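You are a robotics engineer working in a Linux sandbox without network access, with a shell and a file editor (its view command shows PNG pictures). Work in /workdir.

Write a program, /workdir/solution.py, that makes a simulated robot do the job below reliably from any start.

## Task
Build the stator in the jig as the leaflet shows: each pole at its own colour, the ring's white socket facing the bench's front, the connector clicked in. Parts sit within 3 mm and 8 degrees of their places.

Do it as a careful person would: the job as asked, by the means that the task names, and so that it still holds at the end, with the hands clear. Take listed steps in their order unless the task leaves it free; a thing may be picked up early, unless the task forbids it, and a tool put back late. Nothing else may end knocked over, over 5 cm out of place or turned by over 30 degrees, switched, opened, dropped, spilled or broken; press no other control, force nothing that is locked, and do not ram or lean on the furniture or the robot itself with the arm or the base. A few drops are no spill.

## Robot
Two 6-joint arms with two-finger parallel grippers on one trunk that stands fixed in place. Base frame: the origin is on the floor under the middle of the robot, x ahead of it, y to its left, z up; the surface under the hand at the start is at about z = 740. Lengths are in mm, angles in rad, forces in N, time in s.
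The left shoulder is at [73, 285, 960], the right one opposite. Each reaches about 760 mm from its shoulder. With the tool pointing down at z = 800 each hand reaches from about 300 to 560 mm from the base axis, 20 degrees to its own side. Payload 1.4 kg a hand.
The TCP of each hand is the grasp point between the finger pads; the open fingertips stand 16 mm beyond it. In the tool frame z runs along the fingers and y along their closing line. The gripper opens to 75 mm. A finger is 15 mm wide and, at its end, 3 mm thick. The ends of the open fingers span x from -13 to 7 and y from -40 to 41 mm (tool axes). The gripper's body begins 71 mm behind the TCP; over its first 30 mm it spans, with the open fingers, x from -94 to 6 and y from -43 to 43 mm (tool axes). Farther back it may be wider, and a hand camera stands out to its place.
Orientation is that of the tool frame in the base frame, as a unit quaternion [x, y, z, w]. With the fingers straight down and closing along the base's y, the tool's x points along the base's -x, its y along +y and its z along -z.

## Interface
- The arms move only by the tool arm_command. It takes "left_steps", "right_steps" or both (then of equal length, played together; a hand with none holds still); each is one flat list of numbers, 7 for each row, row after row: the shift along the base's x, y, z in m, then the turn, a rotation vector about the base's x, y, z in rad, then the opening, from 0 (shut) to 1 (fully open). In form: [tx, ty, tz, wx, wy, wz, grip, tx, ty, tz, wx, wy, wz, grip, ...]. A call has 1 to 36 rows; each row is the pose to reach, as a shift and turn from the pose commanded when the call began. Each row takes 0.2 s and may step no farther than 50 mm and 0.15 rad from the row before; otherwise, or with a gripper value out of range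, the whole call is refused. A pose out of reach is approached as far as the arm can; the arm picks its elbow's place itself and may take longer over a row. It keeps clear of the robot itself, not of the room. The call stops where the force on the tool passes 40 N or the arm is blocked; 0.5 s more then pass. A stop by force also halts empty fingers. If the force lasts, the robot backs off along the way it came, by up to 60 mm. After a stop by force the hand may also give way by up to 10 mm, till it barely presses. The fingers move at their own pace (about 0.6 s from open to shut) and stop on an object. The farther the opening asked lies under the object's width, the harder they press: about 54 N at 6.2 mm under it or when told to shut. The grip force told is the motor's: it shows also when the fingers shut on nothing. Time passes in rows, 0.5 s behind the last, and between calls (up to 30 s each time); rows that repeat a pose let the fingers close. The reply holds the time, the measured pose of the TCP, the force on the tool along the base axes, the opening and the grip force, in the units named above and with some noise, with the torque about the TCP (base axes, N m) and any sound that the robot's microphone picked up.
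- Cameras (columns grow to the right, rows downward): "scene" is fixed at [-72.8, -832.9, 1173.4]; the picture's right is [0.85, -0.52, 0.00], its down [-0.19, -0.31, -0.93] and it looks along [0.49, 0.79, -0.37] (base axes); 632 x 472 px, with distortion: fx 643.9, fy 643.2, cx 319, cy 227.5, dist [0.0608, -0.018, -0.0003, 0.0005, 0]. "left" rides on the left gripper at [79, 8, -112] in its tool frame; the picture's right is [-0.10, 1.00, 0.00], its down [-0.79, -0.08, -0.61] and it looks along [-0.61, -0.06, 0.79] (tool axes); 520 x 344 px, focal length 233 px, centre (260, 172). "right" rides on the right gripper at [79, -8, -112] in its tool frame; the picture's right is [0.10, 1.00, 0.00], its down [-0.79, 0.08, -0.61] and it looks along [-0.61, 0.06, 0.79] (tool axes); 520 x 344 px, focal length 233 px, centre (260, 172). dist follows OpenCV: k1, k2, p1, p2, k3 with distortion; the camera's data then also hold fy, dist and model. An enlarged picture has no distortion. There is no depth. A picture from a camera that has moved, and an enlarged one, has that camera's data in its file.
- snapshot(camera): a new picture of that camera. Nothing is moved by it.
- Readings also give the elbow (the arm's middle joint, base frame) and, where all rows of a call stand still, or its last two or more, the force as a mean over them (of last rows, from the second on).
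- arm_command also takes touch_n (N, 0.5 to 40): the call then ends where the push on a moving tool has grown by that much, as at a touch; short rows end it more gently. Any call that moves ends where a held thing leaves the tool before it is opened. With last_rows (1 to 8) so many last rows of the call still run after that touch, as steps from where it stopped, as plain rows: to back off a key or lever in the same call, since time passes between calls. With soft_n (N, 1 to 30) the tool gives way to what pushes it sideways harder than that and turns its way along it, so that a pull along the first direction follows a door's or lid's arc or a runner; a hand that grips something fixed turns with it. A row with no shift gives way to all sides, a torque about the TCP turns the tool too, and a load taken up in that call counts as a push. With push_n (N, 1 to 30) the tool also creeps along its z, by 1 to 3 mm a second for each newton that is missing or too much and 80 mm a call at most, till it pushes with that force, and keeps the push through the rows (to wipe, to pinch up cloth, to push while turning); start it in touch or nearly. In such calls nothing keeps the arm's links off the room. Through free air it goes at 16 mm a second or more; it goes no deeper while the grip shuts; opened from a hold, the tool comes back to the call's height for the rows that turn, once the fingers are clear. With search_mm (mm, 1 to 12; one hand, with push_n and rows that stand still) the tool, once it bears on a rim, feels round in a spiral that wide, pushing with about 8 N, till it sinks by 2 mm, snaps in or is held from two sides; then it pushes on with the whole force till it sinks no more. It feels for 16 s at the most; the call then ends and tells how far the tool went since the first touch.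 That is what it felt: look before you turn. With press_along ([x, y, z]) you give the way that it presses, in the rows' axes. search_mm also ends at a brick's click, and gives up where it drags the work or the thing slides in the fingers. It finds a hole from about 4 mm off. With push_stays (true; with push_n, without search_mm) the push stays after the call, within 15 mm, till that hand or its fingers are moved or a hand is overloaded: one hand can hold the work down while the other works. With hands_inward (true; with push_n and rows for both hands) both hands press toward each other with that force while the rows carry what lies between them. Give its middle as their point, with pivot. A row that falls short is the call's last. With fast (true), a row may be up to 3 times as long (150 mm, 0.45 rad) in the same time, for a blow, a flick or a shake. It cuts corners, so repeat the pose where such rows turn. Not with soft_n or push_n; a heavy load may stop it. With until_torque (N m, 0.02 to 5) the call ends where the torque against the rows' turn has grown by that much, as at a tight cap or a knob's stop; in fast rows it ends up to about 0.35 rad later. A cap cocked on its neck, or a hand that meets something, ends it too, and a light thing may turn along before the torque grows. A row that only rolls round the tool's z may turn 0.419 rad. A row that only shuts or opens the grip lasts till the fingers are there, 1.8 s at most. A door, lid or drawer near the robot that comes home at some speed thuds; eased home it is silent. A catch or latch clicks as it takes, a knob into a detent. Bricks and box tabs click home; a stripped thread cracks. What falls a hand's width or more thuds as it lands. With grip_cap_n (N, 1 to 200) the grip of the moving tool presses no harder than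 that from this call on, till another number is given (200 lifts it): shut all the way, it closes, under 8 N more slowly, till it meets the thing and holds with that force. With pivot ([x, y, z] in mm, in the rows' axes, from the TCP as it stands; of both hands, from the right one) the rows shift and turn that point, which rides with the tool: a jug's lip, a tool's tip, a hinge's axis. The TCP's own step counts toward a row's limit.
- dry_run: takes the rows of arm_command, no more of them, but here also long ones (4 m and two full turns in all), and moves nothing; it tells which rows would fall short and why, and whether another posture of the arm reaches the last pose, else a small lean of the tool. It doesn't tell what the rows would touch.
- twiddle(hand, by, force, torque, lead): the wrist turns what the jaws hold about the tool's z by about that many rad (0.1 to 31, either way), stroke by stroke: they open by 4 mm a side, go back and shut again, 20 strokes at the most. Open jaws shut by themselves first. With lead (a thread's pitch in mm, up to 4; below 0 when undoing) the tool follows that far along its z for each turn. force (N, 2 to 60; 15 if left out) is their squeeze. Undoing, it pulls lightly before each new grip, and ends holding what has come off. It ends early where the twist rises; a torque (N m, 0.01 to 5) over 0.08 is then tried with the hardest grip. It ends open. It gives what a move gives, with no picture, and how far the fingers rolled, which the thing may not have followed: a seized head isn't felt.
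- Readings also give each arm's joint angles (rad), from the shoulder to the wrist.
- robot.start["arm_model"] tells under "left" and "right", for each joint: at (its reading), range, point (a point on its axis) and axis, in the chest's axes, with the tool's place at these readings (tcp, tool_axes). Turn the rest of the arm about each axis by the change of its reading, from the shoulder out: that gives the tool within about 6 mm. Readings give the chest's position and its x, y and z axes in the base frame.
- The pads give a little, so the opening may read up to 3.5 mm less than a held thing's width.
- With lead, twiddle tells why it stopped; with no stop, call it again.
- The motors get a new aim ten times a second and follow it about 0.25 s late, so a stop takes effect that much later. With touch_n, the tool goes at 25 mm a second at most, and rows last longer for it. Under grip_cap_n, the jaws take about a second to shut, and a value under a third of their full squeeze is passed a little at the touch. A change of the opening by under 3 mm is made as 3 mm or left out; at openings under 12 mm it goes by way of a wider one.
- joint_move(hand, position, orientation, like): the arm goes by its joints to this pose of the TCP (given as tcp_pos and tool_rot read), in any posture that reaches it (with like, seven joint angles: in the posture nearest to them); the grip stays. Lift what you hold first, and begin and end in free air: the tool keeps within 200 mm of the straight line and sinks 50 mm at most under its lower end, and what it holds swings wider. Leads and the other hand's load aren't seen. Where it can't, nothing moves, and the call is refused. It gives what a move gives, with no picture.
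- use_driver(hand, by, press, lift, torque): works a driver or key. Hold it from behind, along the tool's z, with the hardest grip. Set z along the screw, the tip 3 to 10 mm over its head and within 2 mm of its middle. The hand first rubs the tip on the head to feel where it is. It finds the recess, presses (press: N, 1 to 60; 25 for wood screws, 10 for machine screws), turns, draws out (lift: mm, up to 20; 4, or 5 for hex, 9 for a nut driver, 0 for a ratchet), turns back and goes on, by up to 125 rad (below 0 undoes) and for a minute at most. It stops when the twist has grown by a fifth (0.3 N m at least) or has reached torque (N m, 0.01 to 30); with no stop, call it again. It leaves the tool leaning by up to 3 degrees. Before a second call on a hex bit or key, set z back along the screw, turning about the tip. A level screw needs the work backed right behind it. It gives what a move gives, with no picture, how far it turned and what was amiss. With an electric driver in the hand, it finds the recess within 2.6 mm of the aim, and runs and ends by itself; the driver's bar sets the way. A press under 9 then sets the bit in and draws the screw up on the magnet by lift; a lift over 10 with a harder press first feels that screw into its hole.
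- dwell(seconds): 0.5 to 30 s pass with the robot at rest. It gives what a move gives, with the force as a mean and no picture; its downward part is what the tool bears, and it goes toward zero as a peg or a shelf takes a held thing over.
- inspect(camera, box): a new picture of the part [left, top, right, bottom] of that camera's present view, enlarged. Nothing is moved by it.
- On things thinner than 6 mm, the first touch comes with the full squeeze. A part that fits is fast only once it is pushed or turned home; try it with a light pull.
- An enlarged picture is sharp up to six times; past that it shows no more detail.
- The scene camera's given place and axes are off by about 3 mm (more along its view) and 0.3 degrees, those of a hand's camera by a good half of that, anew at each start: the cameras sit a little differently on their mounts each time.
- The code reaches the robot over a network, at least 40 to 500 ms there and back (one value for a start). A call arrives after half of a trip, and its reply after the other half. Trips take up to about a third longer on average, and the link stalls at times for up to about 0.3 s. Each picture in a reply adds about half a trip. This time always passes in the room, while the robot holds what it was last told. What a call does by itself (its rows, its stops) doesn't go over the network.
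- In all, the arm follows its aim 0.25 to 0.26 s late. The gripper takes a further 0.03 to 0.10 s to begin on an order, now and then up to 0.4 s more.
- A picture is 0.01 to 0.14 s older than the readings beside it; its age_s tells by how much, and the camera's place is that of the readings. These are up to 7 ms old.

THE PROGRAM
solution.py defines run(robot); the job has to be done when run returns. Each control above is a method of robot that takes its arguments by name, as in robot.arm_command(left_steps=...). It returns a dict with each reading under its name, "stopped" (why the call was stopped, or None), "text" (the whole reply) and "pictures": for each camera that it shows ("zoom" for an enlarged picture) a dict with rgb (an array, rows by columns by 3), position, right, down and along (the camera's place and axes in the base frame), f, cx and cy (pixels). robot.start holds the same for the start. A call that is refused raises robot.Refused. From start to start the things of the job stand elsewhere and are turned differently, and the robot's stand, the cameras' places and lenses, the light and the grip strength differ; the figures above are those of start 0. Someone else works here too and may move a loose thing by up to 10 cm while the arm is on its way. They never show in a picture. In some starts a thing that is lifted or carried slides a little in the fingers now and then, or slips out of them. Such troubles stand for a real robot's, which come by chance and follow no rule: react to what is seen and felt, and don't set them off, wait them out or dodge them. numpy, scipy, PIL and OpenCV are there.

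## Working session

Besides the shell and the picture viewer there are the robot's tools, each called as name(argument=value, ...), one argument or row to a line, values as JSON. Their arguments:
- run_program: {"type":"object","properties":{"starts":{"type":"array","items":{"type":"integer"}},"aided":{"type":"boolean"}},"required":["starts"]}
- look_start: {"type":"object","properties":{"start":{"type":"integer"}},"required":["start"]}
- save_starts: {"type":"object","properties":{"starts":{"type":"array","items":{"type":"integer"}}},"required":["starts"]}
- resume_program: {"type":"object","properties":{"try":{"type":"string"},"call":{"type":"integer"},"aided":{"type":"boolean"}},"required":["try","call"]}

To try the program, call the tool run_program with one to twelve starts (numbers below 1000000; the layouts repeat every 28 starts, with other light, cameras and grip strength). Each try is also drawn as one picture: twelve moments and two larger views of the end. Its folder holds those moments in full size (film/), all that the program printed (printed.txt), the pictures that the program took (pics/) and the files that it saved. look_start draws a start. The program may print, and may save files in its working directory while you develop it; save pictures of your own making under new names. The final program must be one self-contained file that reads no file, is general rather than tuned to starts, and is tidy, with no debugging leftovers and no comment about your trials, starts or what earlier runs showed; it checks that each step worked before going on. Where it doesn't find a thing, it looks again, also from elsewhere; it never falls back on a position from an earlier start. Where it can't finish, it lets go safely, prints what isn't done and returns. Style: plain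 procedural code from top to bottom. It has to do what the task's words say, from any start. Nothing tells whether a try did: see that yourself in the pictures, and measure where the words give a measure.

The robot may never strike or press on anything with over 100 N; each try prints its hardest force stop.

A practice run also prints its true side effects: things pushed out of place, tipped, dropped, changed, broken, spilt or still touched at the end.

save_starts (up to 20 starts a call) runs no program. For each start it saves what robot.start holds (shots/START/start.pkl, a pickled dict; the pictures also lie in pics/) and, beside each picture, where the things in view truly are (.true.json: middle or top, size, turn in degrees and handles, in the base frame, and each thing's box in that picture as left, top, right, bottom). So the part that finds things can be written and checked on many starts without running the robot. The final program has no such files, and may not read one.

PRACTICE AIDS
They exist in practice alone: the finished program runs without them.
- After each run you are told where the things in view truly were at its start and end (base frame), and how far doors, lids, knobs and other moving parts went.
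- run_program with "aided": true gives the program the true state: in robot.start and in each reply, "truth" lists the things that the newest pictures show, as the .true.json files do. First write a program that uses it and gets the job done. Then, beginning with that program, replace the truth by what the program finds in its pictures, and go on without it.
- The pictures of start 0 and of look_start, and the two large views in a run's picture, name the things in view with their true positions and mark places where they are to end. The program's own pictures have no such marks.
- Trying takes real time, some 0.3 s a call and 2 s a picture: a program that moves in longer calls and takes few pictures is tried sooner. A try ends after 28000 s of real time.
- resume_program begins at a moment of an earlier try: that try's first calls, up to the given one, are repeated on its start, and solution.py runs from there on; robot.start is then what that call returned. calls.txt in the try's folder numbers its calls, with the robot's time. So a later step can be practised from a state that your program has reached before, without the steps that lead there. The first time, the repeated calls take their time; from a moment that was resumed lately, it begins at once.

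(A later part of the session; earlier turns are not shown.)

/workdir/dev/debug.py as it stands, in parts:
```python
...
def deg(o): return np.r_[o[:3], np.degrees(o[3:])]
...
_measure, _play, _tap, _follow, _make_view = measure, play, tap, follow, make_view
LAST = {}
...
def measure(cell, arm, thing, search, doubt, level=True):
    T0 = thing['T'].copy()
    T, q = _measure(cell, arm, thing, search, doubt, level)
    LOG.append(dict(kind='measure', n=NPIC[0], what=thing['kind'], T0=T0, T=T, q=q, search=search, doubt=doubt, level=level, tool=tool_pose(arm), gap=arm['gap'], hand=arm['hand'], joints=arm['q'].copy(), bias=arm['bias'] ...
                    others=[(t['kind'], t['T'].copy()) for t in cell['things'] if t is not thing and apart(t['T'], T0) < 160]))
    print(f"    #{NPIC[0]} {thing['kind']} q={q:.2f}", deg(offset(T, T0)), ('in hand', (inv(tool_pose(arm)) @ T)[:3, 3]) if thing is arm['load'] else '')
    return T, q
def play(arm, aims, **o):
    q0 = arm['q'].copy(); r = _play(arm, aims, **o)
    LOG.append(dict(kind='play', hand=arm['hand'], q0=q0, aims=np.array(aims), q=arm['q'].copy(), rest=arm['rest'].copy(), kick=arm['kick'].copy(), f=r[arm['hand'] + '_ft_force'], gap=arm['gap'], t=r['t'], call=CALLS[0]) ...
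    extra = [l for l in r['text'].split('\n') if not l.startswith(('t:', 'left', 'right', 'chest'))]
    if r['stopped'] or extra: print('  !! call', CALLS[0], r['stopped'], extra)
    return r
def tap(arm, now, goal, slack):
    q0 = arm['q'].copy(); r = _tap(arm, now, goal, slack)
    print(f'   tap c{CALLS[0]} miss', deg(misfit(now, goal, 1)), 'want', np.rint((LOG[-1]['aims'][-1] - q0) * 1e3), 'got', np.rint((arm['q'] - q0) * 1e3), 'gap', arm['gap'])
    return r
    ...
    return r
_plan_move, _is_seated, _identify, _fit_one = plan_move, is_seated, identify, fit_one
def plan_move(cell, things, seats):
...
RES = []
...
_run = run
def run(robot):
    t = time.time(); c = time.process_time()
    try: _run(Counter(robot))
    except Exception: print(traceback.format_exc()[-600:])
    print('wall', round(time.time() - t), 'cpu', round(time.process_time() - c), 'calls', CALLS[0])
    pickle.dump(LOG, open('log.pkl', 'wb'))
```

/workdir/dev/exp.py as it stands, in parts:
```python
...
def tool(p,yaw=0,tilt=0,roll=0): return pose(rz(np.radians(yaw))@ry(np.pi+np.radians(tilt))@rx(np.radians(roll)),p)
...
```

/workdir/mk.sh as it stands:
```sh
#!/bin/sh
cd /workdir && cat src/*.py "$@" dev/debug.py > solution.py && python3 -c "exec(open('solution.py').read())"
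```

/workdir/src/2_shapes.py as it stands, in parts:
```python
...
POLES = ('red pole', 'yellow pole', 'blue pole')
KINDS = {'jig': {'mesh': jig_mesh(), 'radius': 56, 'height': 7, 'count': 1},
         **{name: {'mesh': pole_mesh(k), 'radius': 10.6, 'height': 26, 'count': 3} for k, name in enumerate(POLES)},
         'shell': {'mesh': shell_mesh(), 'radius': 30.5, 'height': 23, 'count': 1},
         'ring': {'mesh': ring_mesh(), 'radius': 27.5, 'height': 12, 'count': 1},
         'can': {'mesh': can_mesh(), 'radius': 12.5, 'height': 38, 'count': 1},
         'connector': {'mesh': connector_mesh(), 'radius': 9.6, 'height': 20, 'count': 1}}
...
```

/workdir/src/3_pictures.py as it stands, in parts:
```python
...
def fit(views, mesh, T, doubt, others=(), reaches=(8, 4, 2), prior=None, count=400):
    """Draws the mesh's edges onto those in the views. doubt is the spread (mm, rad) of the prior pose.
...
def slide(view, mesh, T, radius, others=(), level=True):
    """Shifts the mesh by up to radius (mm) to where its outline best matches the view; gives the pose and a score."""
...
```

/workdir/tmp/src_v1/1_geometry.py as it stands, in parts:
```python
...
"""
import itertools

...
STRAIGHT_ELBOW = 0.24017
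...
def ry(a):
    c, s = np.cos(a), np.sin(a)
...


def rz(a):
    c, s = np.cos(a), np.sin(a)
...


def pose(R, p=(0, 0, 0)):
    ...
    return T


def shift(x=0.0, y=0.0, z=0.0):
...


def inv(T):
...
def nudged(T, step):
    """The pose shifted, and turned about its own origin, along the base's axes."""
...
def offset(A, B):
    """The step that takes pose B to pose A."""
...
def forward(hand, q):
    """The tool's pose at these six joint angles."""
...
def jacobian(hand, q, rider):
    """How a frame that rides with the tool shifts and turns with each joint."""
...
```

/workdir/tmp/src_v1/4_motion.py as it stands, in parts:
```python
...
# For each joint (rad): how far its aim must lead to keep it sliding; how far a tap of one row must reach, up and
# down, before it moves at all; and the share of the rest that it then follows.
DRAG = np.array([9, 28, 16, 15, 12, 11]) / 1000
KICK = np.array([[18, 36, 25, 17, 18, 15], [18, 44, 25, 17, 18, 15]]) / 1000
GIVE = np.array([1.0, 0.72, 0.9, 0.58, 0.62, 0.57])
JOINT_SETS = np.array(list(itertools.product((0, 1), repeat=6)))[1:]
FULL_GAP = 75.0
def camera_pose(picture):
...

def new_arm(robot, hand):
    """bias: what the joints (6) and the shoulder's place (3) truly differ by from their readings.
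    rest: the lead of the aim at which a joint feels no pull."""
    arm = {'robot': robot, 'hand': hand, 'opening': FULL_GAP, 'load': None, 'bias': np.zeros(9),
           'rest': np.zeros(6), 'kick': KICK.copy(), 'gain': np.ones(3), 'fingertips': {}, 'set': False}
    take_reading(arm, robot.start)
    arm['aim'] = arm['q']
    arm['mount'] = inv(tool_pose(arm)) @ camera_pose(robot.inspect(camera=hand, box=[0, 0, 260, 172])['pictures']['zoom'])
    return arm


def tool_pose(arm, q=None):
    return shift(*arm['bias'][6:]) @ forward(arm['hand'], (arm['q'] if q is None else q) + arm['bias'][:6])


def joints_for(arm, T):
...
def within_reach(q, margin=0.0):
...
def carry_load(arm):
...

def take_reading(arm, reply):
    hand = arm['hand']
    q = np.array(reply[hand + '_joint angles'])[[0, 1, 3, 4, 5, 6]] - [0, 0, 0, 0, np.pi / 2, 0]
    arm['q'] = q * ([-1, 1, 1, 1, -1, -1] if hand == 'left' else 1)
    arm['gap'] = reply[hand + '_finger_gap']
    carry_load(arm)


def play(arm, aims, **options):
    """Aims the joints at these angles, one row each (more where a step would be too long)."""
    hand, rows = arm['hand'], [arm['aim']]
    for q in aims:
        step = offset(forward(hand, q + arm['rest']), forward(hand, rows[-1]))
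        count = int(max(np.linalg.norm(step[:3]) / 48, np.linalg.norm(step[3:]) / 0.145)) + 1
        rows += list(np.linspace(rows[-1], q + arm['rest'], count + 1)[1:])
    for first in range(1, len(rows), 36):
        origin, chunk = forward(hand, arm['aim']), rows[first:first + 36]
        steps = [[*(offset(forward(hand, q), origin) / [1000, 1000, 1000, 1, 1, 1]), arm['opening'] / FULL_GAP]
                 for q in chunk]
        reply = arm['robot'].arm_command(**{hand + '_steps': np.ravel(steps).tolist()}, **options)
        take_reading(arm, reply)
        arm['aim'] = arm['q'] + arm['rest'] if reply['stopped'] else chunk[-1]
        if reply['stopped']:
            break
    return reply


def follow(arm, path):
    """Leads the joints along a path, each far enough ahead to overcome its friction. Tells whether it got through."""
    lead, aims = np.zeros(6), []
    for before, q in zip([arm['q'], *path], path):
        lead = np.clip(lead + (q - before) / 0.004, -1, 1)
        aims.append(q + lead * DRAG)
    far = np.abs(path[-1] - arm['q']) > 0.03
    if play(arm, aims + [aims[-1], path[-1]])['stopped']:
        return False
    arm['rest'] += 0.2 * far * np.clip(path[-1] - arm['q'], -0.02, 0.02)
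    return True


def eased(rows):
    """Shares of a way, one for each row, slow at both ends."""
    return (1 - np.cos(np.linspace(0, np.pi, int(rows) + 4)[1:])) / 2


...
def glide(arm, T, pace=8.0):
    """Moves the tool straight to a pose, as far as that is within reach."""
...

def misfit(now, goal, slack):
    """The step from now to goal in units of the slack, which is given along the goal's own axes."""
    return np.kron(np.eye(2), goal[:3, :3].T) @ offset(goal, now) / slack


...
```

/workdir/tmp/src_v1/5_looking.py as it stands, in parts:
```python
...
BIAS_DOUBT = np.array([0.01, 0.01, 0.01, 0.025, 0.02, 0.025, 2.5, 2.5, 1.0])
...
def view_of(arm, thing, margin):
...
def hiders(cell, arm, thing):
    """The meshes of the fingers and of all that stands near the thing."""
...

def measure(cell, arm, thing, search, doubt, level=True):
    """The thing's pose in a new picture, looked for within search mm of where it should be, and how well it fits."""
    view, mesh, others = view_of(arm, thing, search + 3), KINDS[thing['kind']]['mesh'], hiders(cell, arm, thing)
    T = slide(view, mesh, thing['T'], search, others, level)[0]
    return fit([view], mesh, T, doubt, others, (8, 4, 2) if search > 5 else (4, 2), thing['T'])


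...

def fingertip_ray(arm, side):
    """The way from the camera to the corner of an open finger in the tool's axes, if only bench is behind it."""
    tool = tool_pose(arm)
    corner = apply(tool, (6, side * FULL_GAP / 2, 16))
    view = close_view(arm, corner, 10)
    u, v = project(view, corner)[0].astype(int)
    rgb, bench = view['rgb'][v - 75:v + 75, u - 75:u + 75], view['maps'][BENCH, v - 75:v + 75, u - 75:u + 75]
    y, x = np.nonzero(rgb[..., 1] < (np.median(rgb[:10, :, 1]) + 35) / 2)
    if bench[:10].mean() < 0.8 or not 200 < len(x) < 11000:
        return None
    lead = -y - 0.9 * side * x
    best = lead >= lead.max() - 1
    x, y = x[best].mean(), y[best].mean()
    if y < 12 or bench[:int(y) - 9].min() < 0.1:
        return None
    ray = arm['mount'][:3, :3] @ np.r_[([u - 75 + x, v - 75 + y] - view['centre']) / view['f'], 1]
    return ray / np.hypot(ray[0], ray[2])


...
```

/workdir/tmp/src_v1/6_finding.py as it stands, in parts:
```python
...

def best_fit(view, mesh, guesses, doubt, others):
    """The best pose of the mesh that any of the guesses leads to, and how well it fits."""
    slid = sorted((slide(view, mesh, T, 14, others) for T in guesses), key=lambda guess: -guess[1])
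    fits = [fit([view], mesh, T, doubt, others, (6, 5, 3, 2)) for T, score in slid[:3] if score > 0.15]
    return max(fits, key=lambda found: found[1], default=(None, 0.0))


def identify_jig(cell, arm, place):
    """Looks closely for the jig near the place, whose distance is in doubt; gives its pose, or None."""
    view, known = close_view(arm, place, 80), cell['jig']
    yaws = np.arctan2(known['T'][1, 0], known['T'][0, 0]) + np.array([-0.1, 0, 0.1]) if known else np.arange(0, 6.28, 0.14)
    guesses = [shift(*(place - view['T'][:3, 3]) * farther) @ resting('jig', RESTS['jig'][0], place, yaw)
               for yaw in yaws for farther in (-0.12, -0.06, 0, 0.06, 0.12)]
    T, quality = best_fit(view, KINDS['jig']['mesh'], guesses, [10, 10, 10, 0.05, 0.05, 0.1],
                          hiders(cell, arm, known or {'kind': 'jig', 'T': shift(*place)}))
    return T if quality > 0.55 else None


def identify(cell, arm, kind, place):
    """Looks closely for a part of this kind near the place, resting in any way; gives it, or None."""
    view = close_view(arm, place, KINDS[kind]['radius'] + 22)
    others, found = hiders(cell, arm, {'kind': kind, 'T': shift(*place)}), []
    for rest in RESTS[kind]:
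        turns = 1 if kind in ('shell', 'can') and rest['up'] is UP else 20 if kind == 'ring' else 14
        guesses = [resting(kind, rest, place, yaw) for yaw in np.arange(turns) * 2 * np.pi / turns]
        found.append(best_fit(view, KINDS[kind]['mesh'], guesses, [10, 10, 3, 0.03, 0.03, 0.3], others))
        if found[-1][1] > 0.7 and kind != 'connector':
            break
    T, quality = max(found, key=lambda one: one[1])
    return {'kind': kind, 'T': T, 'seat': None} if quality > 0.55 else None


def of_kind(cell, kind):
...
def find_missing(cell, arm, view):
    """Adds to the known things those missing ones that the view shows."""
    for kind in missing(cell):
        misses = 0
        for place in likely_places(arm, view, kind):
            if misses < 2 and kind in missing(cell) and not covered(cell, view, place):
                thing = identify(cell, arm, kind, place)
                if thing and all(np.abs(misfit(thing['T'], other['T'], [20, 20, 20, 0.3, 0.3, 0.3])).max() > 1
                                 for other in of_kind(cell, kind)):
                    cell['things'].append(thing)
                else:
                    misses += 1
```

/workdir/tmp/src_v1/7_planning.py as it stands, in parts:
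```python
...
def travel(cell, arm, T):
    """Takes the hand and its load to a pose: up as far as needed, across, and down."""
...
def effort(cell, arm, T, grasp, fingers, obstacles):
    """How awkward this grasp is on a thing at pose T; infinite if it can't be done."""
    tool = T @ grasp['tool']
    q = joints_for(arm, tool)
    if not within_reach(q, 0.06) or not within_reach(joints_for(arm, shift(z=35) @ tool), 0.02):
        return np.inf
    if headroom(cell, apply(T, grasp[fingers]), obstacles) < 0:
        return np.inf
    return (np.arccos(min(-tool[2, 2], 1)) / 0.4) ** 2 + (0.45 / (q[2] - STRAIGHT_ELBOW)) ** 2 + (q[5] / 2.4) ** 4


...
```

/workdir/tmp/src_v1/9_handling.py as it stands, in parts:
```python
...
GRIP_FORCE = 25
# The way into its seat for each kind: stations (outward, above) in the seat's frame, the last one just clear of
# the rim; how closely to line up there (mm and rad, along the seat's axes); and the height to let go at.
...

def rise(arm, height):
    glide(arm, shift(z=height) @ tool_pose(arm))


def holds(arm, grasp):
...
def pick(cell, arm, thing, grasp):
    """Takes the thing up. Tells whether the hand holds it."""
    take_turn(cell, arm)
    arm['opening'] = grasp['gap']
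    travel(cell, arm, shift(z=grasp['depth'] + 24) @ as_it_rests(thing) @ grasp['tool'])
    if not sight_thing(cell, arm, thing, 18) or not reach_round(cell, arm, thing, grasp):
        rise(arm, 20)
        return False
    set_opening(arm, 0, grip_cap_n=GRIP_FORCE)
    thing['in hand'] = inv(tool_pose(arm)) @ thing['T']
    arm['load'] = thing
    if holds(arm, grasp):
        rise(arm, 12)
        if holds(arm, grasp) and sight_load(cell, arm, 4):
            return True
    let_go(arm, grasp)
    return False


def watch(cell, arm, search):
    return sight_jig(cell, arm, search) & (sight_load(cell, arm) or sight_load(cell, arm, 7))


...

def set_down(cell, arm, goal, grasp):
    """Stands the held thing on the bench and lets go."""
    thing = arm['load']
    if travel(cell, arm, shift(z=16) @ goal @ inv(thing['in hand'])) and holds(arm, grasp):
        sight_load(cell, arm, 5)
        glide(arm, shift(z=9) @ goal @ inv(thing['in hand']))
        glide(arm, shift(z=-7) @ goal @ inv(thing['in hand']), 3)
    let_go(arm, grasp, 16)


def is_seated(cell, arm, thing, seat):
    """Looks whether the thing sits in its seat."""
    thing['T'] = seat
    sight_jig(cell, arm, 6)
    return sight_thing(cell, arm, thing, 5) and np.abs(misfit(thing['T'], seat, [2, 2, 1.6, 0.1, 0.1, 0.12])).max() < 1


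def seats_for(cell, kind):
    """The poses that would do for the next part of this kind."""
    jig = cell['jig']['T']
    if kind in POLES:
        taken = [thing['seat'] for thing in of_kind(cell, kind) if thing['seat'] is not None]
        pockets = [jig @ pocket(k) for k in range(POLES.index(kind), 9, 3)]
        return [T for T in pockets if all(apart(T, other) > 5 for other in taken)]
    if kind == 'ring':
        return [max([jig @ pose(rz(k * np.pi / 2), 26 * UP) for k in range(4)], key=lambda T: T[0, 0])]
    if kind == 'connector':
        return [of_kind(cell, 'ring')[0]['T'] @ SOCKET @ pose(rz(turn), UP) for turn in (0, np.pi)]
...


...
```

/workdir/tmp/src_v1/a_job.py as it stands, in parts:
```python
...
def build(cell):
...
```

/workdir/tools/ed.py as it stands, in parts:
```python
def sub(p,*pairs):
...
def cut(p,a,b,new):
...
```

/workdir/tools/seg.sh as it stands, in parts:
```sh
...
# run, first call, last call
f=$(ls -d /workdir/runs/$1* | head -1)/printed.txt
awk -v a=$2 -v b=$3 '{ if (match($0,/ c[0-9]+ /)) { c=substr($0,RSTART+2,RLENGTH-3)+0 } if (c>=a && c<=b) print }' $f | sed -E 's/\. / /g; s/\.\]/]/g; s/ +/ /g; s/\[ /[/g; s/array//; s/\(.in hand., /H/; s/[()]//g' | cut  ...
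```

View /workdir/tmp/a.png

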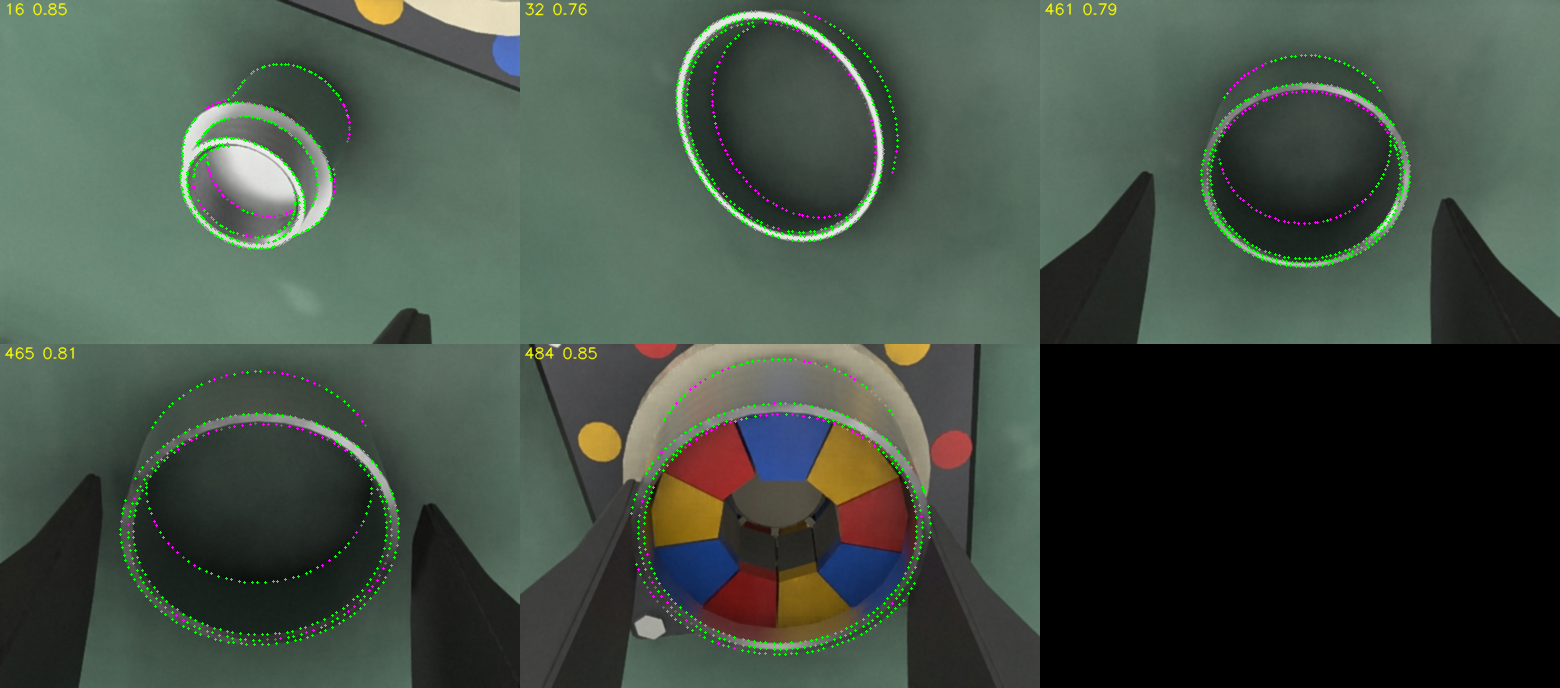

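```bash
cd /workdir && python3 - <<'E'
exec(open('tools/ed.py').read())
p='src/4_motion.py'
cut(p,'def new_arm','def tool_pose','''def new_arm(robot, hand):
    """bias is what the joints (6) and the shoulder's place (3) truly differ by from their readings."""
    arm = {'robot': robot, 'hand': hand, 'opening': FULL_GAP, 'load': None, 'bias': np.zeros(9),
           'kick': KICK.copy(), 'gain': np.ones(3), 'fingertips': {}, 'set': False}
    take_reading(arm, robot.start)
    picture = robot.inspect(camera=hand, box=[0, 0, 260, 172])['pictures']['zoom']
    arm['mount'] = inv(tool_pose(arm)) @ camera_pose(picture)
    hold_here(arm)
    return arm


''')
cut(p,'def take_reading','def eased','''def take_reading(arm, reply):
    hand = arm['hand']
    arm['angles'], arm['gap'] = reply[hand + '_joint angles'], reply[hand + '_finger_gap']
    q = np.array(arm['angles'])[[0, 1, 3, 4, 5, 6]] - [0, 0, 0, 0, np.pi / 2, 0]
    arm['q'] = q * ([-1, 1, 1, 1, -1, -1] if hand == 'left' else 1)
    carry_load(arm)


def hold_here(arm):
    """Aims the joints at where they stand. Rows count from the aim, which the readings don't tell."""
    robot, T = arm['robot'], forward(arm['hand'], arm['q'])
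    arm['aim'] = arm['q']
    with contextlib.suppress(robot.Refused):
        take_reading(arm, robot.joint_move(hand=arm['hand'], position=T[:3, 3].tolist(), like=arm['angles'],
                                           orientation=Rot.from_matrix(T[:3, :3]).as_quat().tolist()))


def play(arm, aims, **options):
    """Aims the joints at these angles, one row each (more where a step would be too long)."""
    hand, rows = arm['hand'], [arm['aim']]
    for q in aims:
        step = offset(forward(hand, q), forward(hand, rows[-1]))
        count = int(max(np.linalg.norm(step[:3]) / 46, np.linalg.norm(step[3:]) / 0.14)) + 1
        rows += list(np.linspace(rows[-1], q, count + 1)[1:])
    for first in range(1, len(rows), 36):
        origin, chunk = forward(hand, arm['aim']), rows[first:first + 36]
        steps = [[*(offset(forward(hand, q), origin) / [1000, 1000, 1000, 1, 1, 1]), arm['opening'] / FULL_GAP]
                 for q in chunk]
        reply = arm['robot'].arm_command(**{hand + '_steps': np.ravel(steps).tolist()}, **options)
        take_reading(arm, reply)
        arm['aim'] = chunk[-1]
        if reply['stopped']:
            hold_here(arm)
            break
    return reply


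def follow(arm, path):
    """Leads the joints along a path, each far enough ahead to overcome its friction. Tells whether it got through."""
    lead, aims = np.zeros(6), []
    for before, q in zip([arm['q'], *path], path):
        lead = np.clip(lead + (q - before) / 0.004, -1, 1)
        aims.append(q + lead * DRAG)
    return not play(arm, aims + [aims[-1], path[-1]])['stopped']


''')
cut(p,'def misfit',None,'''def gauge(goal, slack):
    """The matrix that gives a step in units of the slack, which is given along the goal's own axes."""
    return np.kron(np.eye(2), goal[:3, :3].T) / np.reshape(slack, (-1, 1))


def near(T, goal, slack):
    return np.abs(gauge(goal, slack) @ offset(goal, T)).max() < 1


def levers(arm, T):
    """How each joint would shift and turn a frame at T that rides with the tool."""
    return jacobian(arm['hand'], arm['q'] + arm['bias'][:6], inv(tool_pose(arm)) @ T)


def tap(arm, now, goal, scale):
    """Brings a frame that rides with the tool toward a goal, by one tap on as few joints as will do."""
    miss, effect = scale @ offset(goal, now), scale @ levers(arm, now)
    weight = (effect ** 2).sum(0)
    choices = []
    for used in JOINT_SETS:
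        A = effect * used
        step = np.linalg.solve(A.T @ A + np.diag(weight * 0.015), A.T @ miss)
        choices.append((((miss - A @ step) ** 2).sum() + weight @ (0.015 * step ** 2 + used * SCATTER ** 2), step))
    step = min(choices, key=lambda choice: choice[0])[1]
    step = step / max(1, (np.abs(step) / [0.015, 0.02, 0.035, 0.035, 0.035, 0.05]).max())
    way, sign, q = ((step < 0).astype(int), np.arange(6)), np.sign(step), arm['q']
    play(arm, [q, q + sign * arm['kick'][way] + step / GIVE, q + step, q + step])
    short = sign * (q + step - arm['q']) / GIVE
    arm['kick'][way] += np.clip(0.3 * short, -0.0025, 0.0025) / (1 + np.abs(step) / 0.02)
    arm['kick'] = np.clip(arm['kick'], 0.5 * KICK, 1.6 * KICK)
''')
sub(p,("""before it moves at all; and the share of the rest that it then follows.""","""before it moves at all; the share of the rest that it then follows; and how much that varies."""),
 ("JOINT_SETS =","SCATTER = np.array([1.3, 2.2, 2.5, 1.4, 1.2, 1.2]) / 1000\nJOINT_SETS ="),
 ("DRAG = np.array([9, 28, 16, 15, 12, 11])","DRAG = np.array([9, 26, 13, 13, 12, 11])"),
 ("GIVE = np.array([1.0, 0.72, 0.9,","GIVE = np.array([1.0, 0.8, 1.05,"),("[[18, 36, 25, 17, 18, 15], [18, 44, 25, 17, 18, 15]]","[[18, 35, 22, 17, 18, 15], [18, 46, 22, 17, 18, 15]]"))
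sub('src/1_geometry.py',("import itertools","import contextlib\nimport itertools"))

s=open('src/3_pictures.py').read()
open('src/3_pictures.py','w').write(s+'''

def best_fit(view, mesh, guesses, search, doubt, others, level=True):
    """The best pose of the mesh within search mm of any of the guesses, and how well it fits."""
    slid = sorted(((*slide(view, mesh, guess, search, others, level), guess) for guess in guesses), key=lambda s: -s[1])
    reaches = (7, 5, 3, 2) if search > 6 else (4, 2)
    fits = [fit([view], mesh, T, doubt, others, reaches, guess) for T, score, guess in slid[:3] if score > 0.1]
    return max(fits, key=lambda found: found[1], default=(guesses[0], 0.0))
''')
p='src/5_looking.py'
cut(p,'def measure','def fingertip_ray','''def measure(cell, arm, thing, guesses, search, doubt, level=True):
    """The thing's pose in a new picture, looked for within search mm of the guesses, and how well it fits."""
    return best_fit(view_of(arm, thing, search + 3), KINDS[thing['kind']]['mesh'], guesses, search, doubt,
                    hiders(cell, arm, thing), level)


def correct_bias(arm, seen, known):
    """Changes the arm's bias as little as will make its camera see something where it is known to be."""
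    rider = inv(tool_pose(arm)) @ seen
    for _ in range(2):
        seen = tool_pose(arm) @ rider
        effect = np.c_[levers(arm, seen), np.eye(6)[:, :3]]
        spread = effect * BIAS_DOUBT ** 2
        noise = np.diag([0.02] * 3 + [0.0003] * 3) ** 2
        arm['bias'] += spread.T @ np.linalg.solve(spread @ effect.T + noise, offset(known, seen))
    carry_load(arm)


def sight_jig(cell, arm):
    """Corrects the arm's bias by where its camera sees the jig. Tells whether it did see it."""
    jig = cell['jig']
    for search, heights, enough in ((5, [0], 0.7), (24, [-7, -3.5, 0, 3.5, 7], 0.5)):
        T, quality = measure(cell, arm, jig, [shift(z=z) @ jig['T'] for z in heights], search,
                             [search] * 3 + [search / 600] * 3)
        if quality > enough:
            correct_bias(arm, T, jig['T'])
            return True
    return False


def sight_thing(cell, arm, thing, search):
    """Updates the pose of a thing that rests somewhere. Tells whether it is there."""
    heights = [0] if search < 8 else [-3, 0, 3]
    T, quality = measure(cell, arm, thing, [shift(z=z) @ thing['T'] for z in heights], search,
                         [search] * 2 + [min(search, 5)] + [search / 500] * 2 + [search / 60])
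    if quality > 0.5:
        thing['T'] = T
    return quality > 0.5


def sight_load(cell, arm):
    """Updates how the held thing sits in the fingers, where it may have slid or swung. Tells whether it is there."""
    thing, pads = arm['load'], tool_pose(arm) @ shift(z=12)
    for search, swings, enough in ((2.5, [0], 0.65), (9, np.arange(-0.6, 0.7, 0.12), 0.45)):
        guesses = [pads @ pose(ry(swing)) @ inv(pads) @ thing['T'] for swing in swings]
        T, quality = measure(cell, arm, thing, guesses, search, [search / 2] * 3 + [search / 60] * 3, level=False)
        if quality > enough:
            thing['in hand'] = inv(tool_pose(arm)) @ T
            carry_load(arm)
            return True
    return False


''')
p='src/6_finding.py'
cut(p,'def best_fit','def identify_jig','')
sub(p,("guesses, [10, 10, 10, 0.05","guesses, 14, [10, 10, 10, 0.05"),("guesses, [10, 10, 3,","guesses, 14, [10, 10, 3,"),
("""all(np.abs(misfit(thing['T'], other['T'], [20, 20, 20, 0.3, 0.3, 0.3])).max() > 1
                                 for other in of_kind(cell, kind)):""","""not any(near(thing['T'], other['T'], [20] * 3 + [0.3] * 3) for other in of_kind(cell, kind)):"""))
p='src/7_planning.py'
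sub(p,("(np.arccos(min(-tool[2, 2], 1)) / 0.4) ** 2 + (0.45 / (q[2] - STRAIGHT_ELBOW)) ** 2","(np.arccos(min(-tool[2, 2], 1)) / 0.5) ** 2 + (0.8 / (q[2] - STRAIGHT_ELBOW)) ** 4"),
 ("if not within_reach(q, 0.06) or not within_reach(joints_for(arm, shift(z=35) @ tool), 0.02):","if not within_reach(q, 0.1) or not within_reach(joints_for(arm, shift(z=35) @ tool), 0.06):"))
p='src/9_handling.py'
cut(p,'# The way into','def rise','''# The way into its seat for each kind, as (outward, above) in the seat's frame: stations to pass, and the mouth,
# where it meets the rim; how closely to line up there (mm and rad); and the height to let go at.
WAYS = {**{name: {'stations': [(8, 37), (6, 13)], 'mouth': (0.3, 6), 'slack': [0.6, 0.35, 1.5, 0.02, 0.03, 0.025],
                  'let go': height} for name, height in zip(POLES, (3, 4.5, 4.5))},
        'shell': {'stations': [(0, 32)], 'mouth': (0, 19), 'slack': [0.5, 0.5, 1.8, 0.02, 0.02, 0.1], 'let go': 2.5},
        'ring': {'stations': [(0, 17)], 'mouth': (0, 4), 'slack': [0.5, 0.5, 1.8, 0.02, 0.02, 0.025], 'let go': 1.8},
        'can': {'stations': [(0, 44)], 'mouth': (0, 26), 'slack': [0.5, 0.5, 1.8, 0.018, 0.018, 0.1], 'let go': 3},
        'connector': {'stations': [(-4, 24)], 'mouth': (0, 5), 'slack': [0.35, 0.35, 1.8, 0.03, 0.03, 0.02],
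                      'let go': 2}}
HOVER = 3.2


def close_in(arm, now, goal, scale):
    """One move toward the goal, of a frame that rides with the tool. Tells whether it was there already."""
    if np.abs(scale @ offset(goal, now)).max() < 1:
        return True
    if near(now, goal, [8, 8, 8, 0.04, 0.04, 0.08]):
        tap(arm, now, goal, scale)
    else:
        glide(arm, goal @ inv(now) @ tool_pose(arm))
    return False


def reach_round(cell, arm, thing, grasp):
    """Lowers the open fingers round the thing. Tells whether they got there."""
    rider = inv(grasp['tool']) @ grasp['spot']
    for height, slack in ((grasp['depth'] + 5, [3, 2, 3, 0.04, 0.04, 0.06]), (0, [1.3, 1.2, 0.7, 0.035, 0.035, 0.04])):
        for attempt in range(16):
            goal = shift(z=height) @ thing['T'] @ grasp['spot']
            if close_in(arm, tool_pose(arm) @ rider, goal, gauge(goal, slack) / (1 + attempt / 12)):
                break
            if not sight_thing(cell, arm, thing, 6) and not sight_thing(cell, arm, thing, 14):
                return False
        else:
            return False
    return True


''')
sub(p,("sight_load(cell, arm, 4)","sight_load(cell, arm)"),("sight_load(cell, arm, 5)","sight_load(cell, arm)"),("sight_thing(cell, arm, thing, 18)","sight_thing(cell, arm, thing, 20)"))
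cut(p,'def watch','def set_down','''def watch(cell, arm, grasp):
    """Looks where the held thing is against the jig. Tells whether it saw both."""
    return holds(arm, grasp) and sight_load(cell, arm) and sight_jig(cell, arm)


def steer(cell, arm, grasp, goal, slack, tries, hover=0.0):
    """Brings the held thing to where the shoulder alone would lower it onto the goal, that far above it.
    Tells whether it is still in sight."""
    for attempt in range(tries):
        now = arm['load']['T']
        slant = levers(arm, now)[:, 1]
        slant /= slant[2]
        shear = np.eye(6)
        shear[:, 2] = 2 * shear[:, 2] - slant
        if close_in(arm, now, nudged(goal, hover * slant), gauge(goal, slack) @ shear / (1 + attempt / 14)):
            break
        if not watch(cell, arm, grasp):
            return False
    return True


def dip(arm, depth):
    """Lowers the held thing by the shoulder alone, whose arc is known better than any move of several joints."""
    shoulder = np.eye(6)[1]
    q = arm['q'] - shoulder * depth / levers(arm, arm['load']['T'])[2, 1]
    play(arm, [arm['q'], q + shoulder * DRAG * 0.6, *[q + shoulder * DRAG] * 2, q])


def insert(cell, arm, seat, grasp):
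    """Takes the held thing into its seat, deep enough to let go. Tells whether it is in."""
    thing = arm['load']
    way = WAYS[thing['kind']]
    stations = [seat @ shift(out, 0, above) for out, above in way['stations']]
    if not travel(cell, arm, stations[0] @ inv(thing['in hand'])) or not watch(cell, arm, grasp):
        return False
    for station in stations:
        if not steer(cell, arm, grasp, station, np.maximum(way['slack'], [2.5, 1.8, 4, 0.02, 0.02, 0.04]), 6):
            return False
    out, rim = way['mouth']
    for attempt in range(9):
        aside = rz(2.4 * attempt)[0] * 0.3 * np.sqrt(attempt)
        if not steer(cell, arm, grasp, seat @ shift(*aside + (out, 0, rim)), way['slack'], 16, HOVER):
            return False
        dip(arm, (thing['T'] - seat)[2, 3] - rim + 3)
        stalls, height = 0, rim
        while stalls < 2:
            if not watch(cell, arm, grasp):
                return False
            before, height = height, (thing['T'] - seat)[2, 3]
            stalls += before - height < 0.7
            if height < way['let go']:
                return True
            if stalls < 2:
                glide(arm, seat @ shift(out, 0, max(height - 7, -3)) @ inv(thing['in hand']), 4)
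        if thing['kind'] in (*POLES, 'connector') and height < way['mouth'][1] - 0.9:
            return True
        rim = min(height, way['mouth'][1])
    return False


''')
cut(p,'def is_seated','def seats_for','''def is_seated(cell, arm, thing, seat):
    """Looks whether the thing sits in its seat."""
    thing['T'] = seat
    return sight_jig(cell, arm) and sight_thing(cell, arm, thing, 5) and near(thing['T'], seat, [2, 2, 1.8, 0.1, 0.1, 0.12])


''')
p='dev/debug.py'
sub(p,("def measure(cell, arm, thing, search, doubt, level=True):","def measure(cell, arm, thing, guesses, search, doubt, level=True):"),("_measure(cell, arm, thing, search, doubt, level)","_measure(cell, arm, thing, guesses, search, doubt, level); RES.clear()"),
 ("T0=T0,","T0=T0, guesses=guesses,"),(" rest=arm['rest'].copy(),",""),("deg(misfit(now, goal, 1))","deg(gauge(goal, np.ones(6)) @ offset(goal, now))"),
 ("_plan_move, _is_seated,","""_dip = dip
def dip(arm, depth):
    q0 = arm['q'].copy(); _dip(arm, depth); print(f'   dip c{CALLS[0]}', round(depth, 1), np.rint((arm['q'] - q0) * 1e3))
_insert, _watch = insert, watch
def insert(cell, arm, seat, grasp):
    LAST['seat'] = seat; r = _insert(cell, arm, seat, grasp); print(f'INSERT c{CALLS[0]}', r); return r
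def watch(cell, arm, grasp):
    r = _watch(cell, arm, grasp); print(f'     at #{NPIC[0]}', deg(offset(inv(LAST['seat']) @ arm['load']['T'], np.eye(4))), '' if r else 'LOST'); return r
_plan_move, _is_seated,"""),
 ("def run(robot):\n    t = time.time()","import builtins\nOUT = open('full.txt', 'w')\ndef print(*a):\n    builtins.print(*a, file=OUT, flush=True)\n    if not str(a[0]).startswith(('   ', 'INSERT', 'PLAN', 'SEATED')): builtins.print(*a)\ndef run(robot):\n    t = time.time()"),
 ("print('  !! call', CALLS[0], r['stopped'], extra)","print('  !! call', CALLS[0], extra)"))
open('tools/resume.py','w').write('''import sys,glob,pickle,base64
# run, call -> dev/resume.py holding the cell at that call
L=pickle.load(open(sorted(glob.glob(f'/workdir/runs/{sys.argv[1]}*'))[0]+'/log.pkl','rb'))
S=[e for e in L if e.get('kind')=='state']; print([(e['call'],e['next']) for e in S])
if len(sys.argv)>2:
    e=[e for e in S if e['call']==int(sys.argv[2])][0]
    open('/workdir/dev/resume.py','w').write(f"""
def restore(robot):
    import base64, zlib
    cell = pickle.loads(zlib.decompress(base64.b64decode({base64.b64encode(e['cell'])!r})))
    cell['bare'] = cell['bare'].astype(float); cell['ground'] = cell['ground'].astype(float); CALLS[0] = {e['call']}
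    for arm in cell['arms']:
        arm['robot'] = robot; take_reading(arm, robot.start); hold_here(arm)
    return cell
def run(robot):
    build(restore(robot))
""")
''')
E
sed -i 's/printed.txt/full.txt/' tools/seg.sh
python3 tools/resume.py 012 726; sed -i "s/hold_here(arm)$/hold_here(arm); arm['kick'] = KICK.copy()/" dev/resume.py; ./mk.sh dev/resume.py; sed -n 724,728p runs/012_start0/calls.txt
```

```text
[(52, 'red pole'), (108, 'red pole'), (181, 'red pole'), (260, 'yellow pole'), (307, 'yellow pole'), (377, 'yellow pole'), (473, 'blue pole'), (559, 'blue pole'), (611, 'blue pole'), (726, 'shell')]
724 598.9 s arm_command
725 598.9 s inspect
726 599.1 s inspect
727 607.8 s arm_command
728 609.0 s arm_command
```

resume_program(
  try="012_start0",
  call=726,
)

```text
start 0: the program ran to its end; ended at 941 s after 428 calls; force stops 0; side effects: st bus is still touched; st plug is still touched; picture: runs/020_start0/film.png
truly, at the start (base frame, mm): red wound pole middle [336.0, -44.0, 753.0], turned -153.0 degrees; yellow wound pole middle [537.0, -32.0, 753.0], turned -158.0 degrees; blue wound pole middle [392.0, -54.0, 753.0], turned 45.0 degrees; red wound pole middle [424.0, -6.0, 753.0], turned -121.0 degrees; yellow wound pole middle [495.0, -32.0, 753.0], turned -24.0 degrees; blue wound pole middle [267.0, -2.0, 753.0], turned -157.0 degrees; red wound pole middle [511.0, 107.0, 753.0], turned 165.0 degrees; yellow wound pole middle [307.0, 7.0, 753.0], turned 156.0 degrees; blue wound pole middle [355.0, 59.0, 753.0], turned -150.0 degrees; stator shell middle [268.0, -348.0, 751.0], turned 92.0 degrees; bus ring middle [422.0, -430.0, 749.0], turned -69.0 degrees; rotor can middle [525.0, -169.0, 759.0], turned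 154.0 degrees; phase connector middle [439.0, -352.0, 744.0], turned -173.0 degrees
truly, at the end (base frame, mm): red wound pole middle [426.0, -140.0, 767.0], turned 180.0 degrees; yellow wound pole middle [430.0, -152.0, 767.0], turned -141.0 degrees; blue wound pole middle [430.0, -127.0, 767.0], turned 140.0 degrees; red wound pole middle [456.0, -158.0, 767.0], turned -59.0 degrees; yellow wound pole middle [465.0, -147.0, 767.0], turned -22.0 degrees; blue wound pole middle [465.0, -133.0, 767.0], turned 19.0 degrees; red wound pole middle [456.0, -122.0, 767.0], turned 60.0 degrees; yellow wound pole middle [442.0, -120.0, 767.0], turned 100.0 degrees; blue wound pole middle [442.0, -160.0, 767.0], turned -100.0 degrees; stator shell middle [447.0, -140.0, 773.0], turned -152.0 degrees; bus ring middle [447.0, -140.0, 789.0], turned -102.0 degrees; rotor can middle [447.0, -140.0, 785.0], turned 143.0 degrees; phase connector middle [424.0, -141.0, 808.0], turned 89.0 degrees; nine-pole stator leaflet middle [726.0, -166.0, 873.0], turned -100.0 degrees
Traceback (most recent call last):
  File "solution.py", line 1408, in run
    try: _run(Counter(robot))
         ~~~~^^^^^^^^^^^^^^^^
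  File "solution.py", line 1314, in run
    build(restore(robot))
    ~~~~~^^^^^^^^^^^^^^^^
  File "solution.py", line 1297, in build
    fit_one(cell, kind)
    ~~~~~~~^^^^^^^^^^^^
  File "solution.py", line 1393, in fit_one
    return _fit_one(cell, kind)
  File "solution.py", line 1280, in fit_one
    raise RuntimeError('insertion failed')
RuntimeError: insertion failed

wall 753 cpu 49 calls 1154
```

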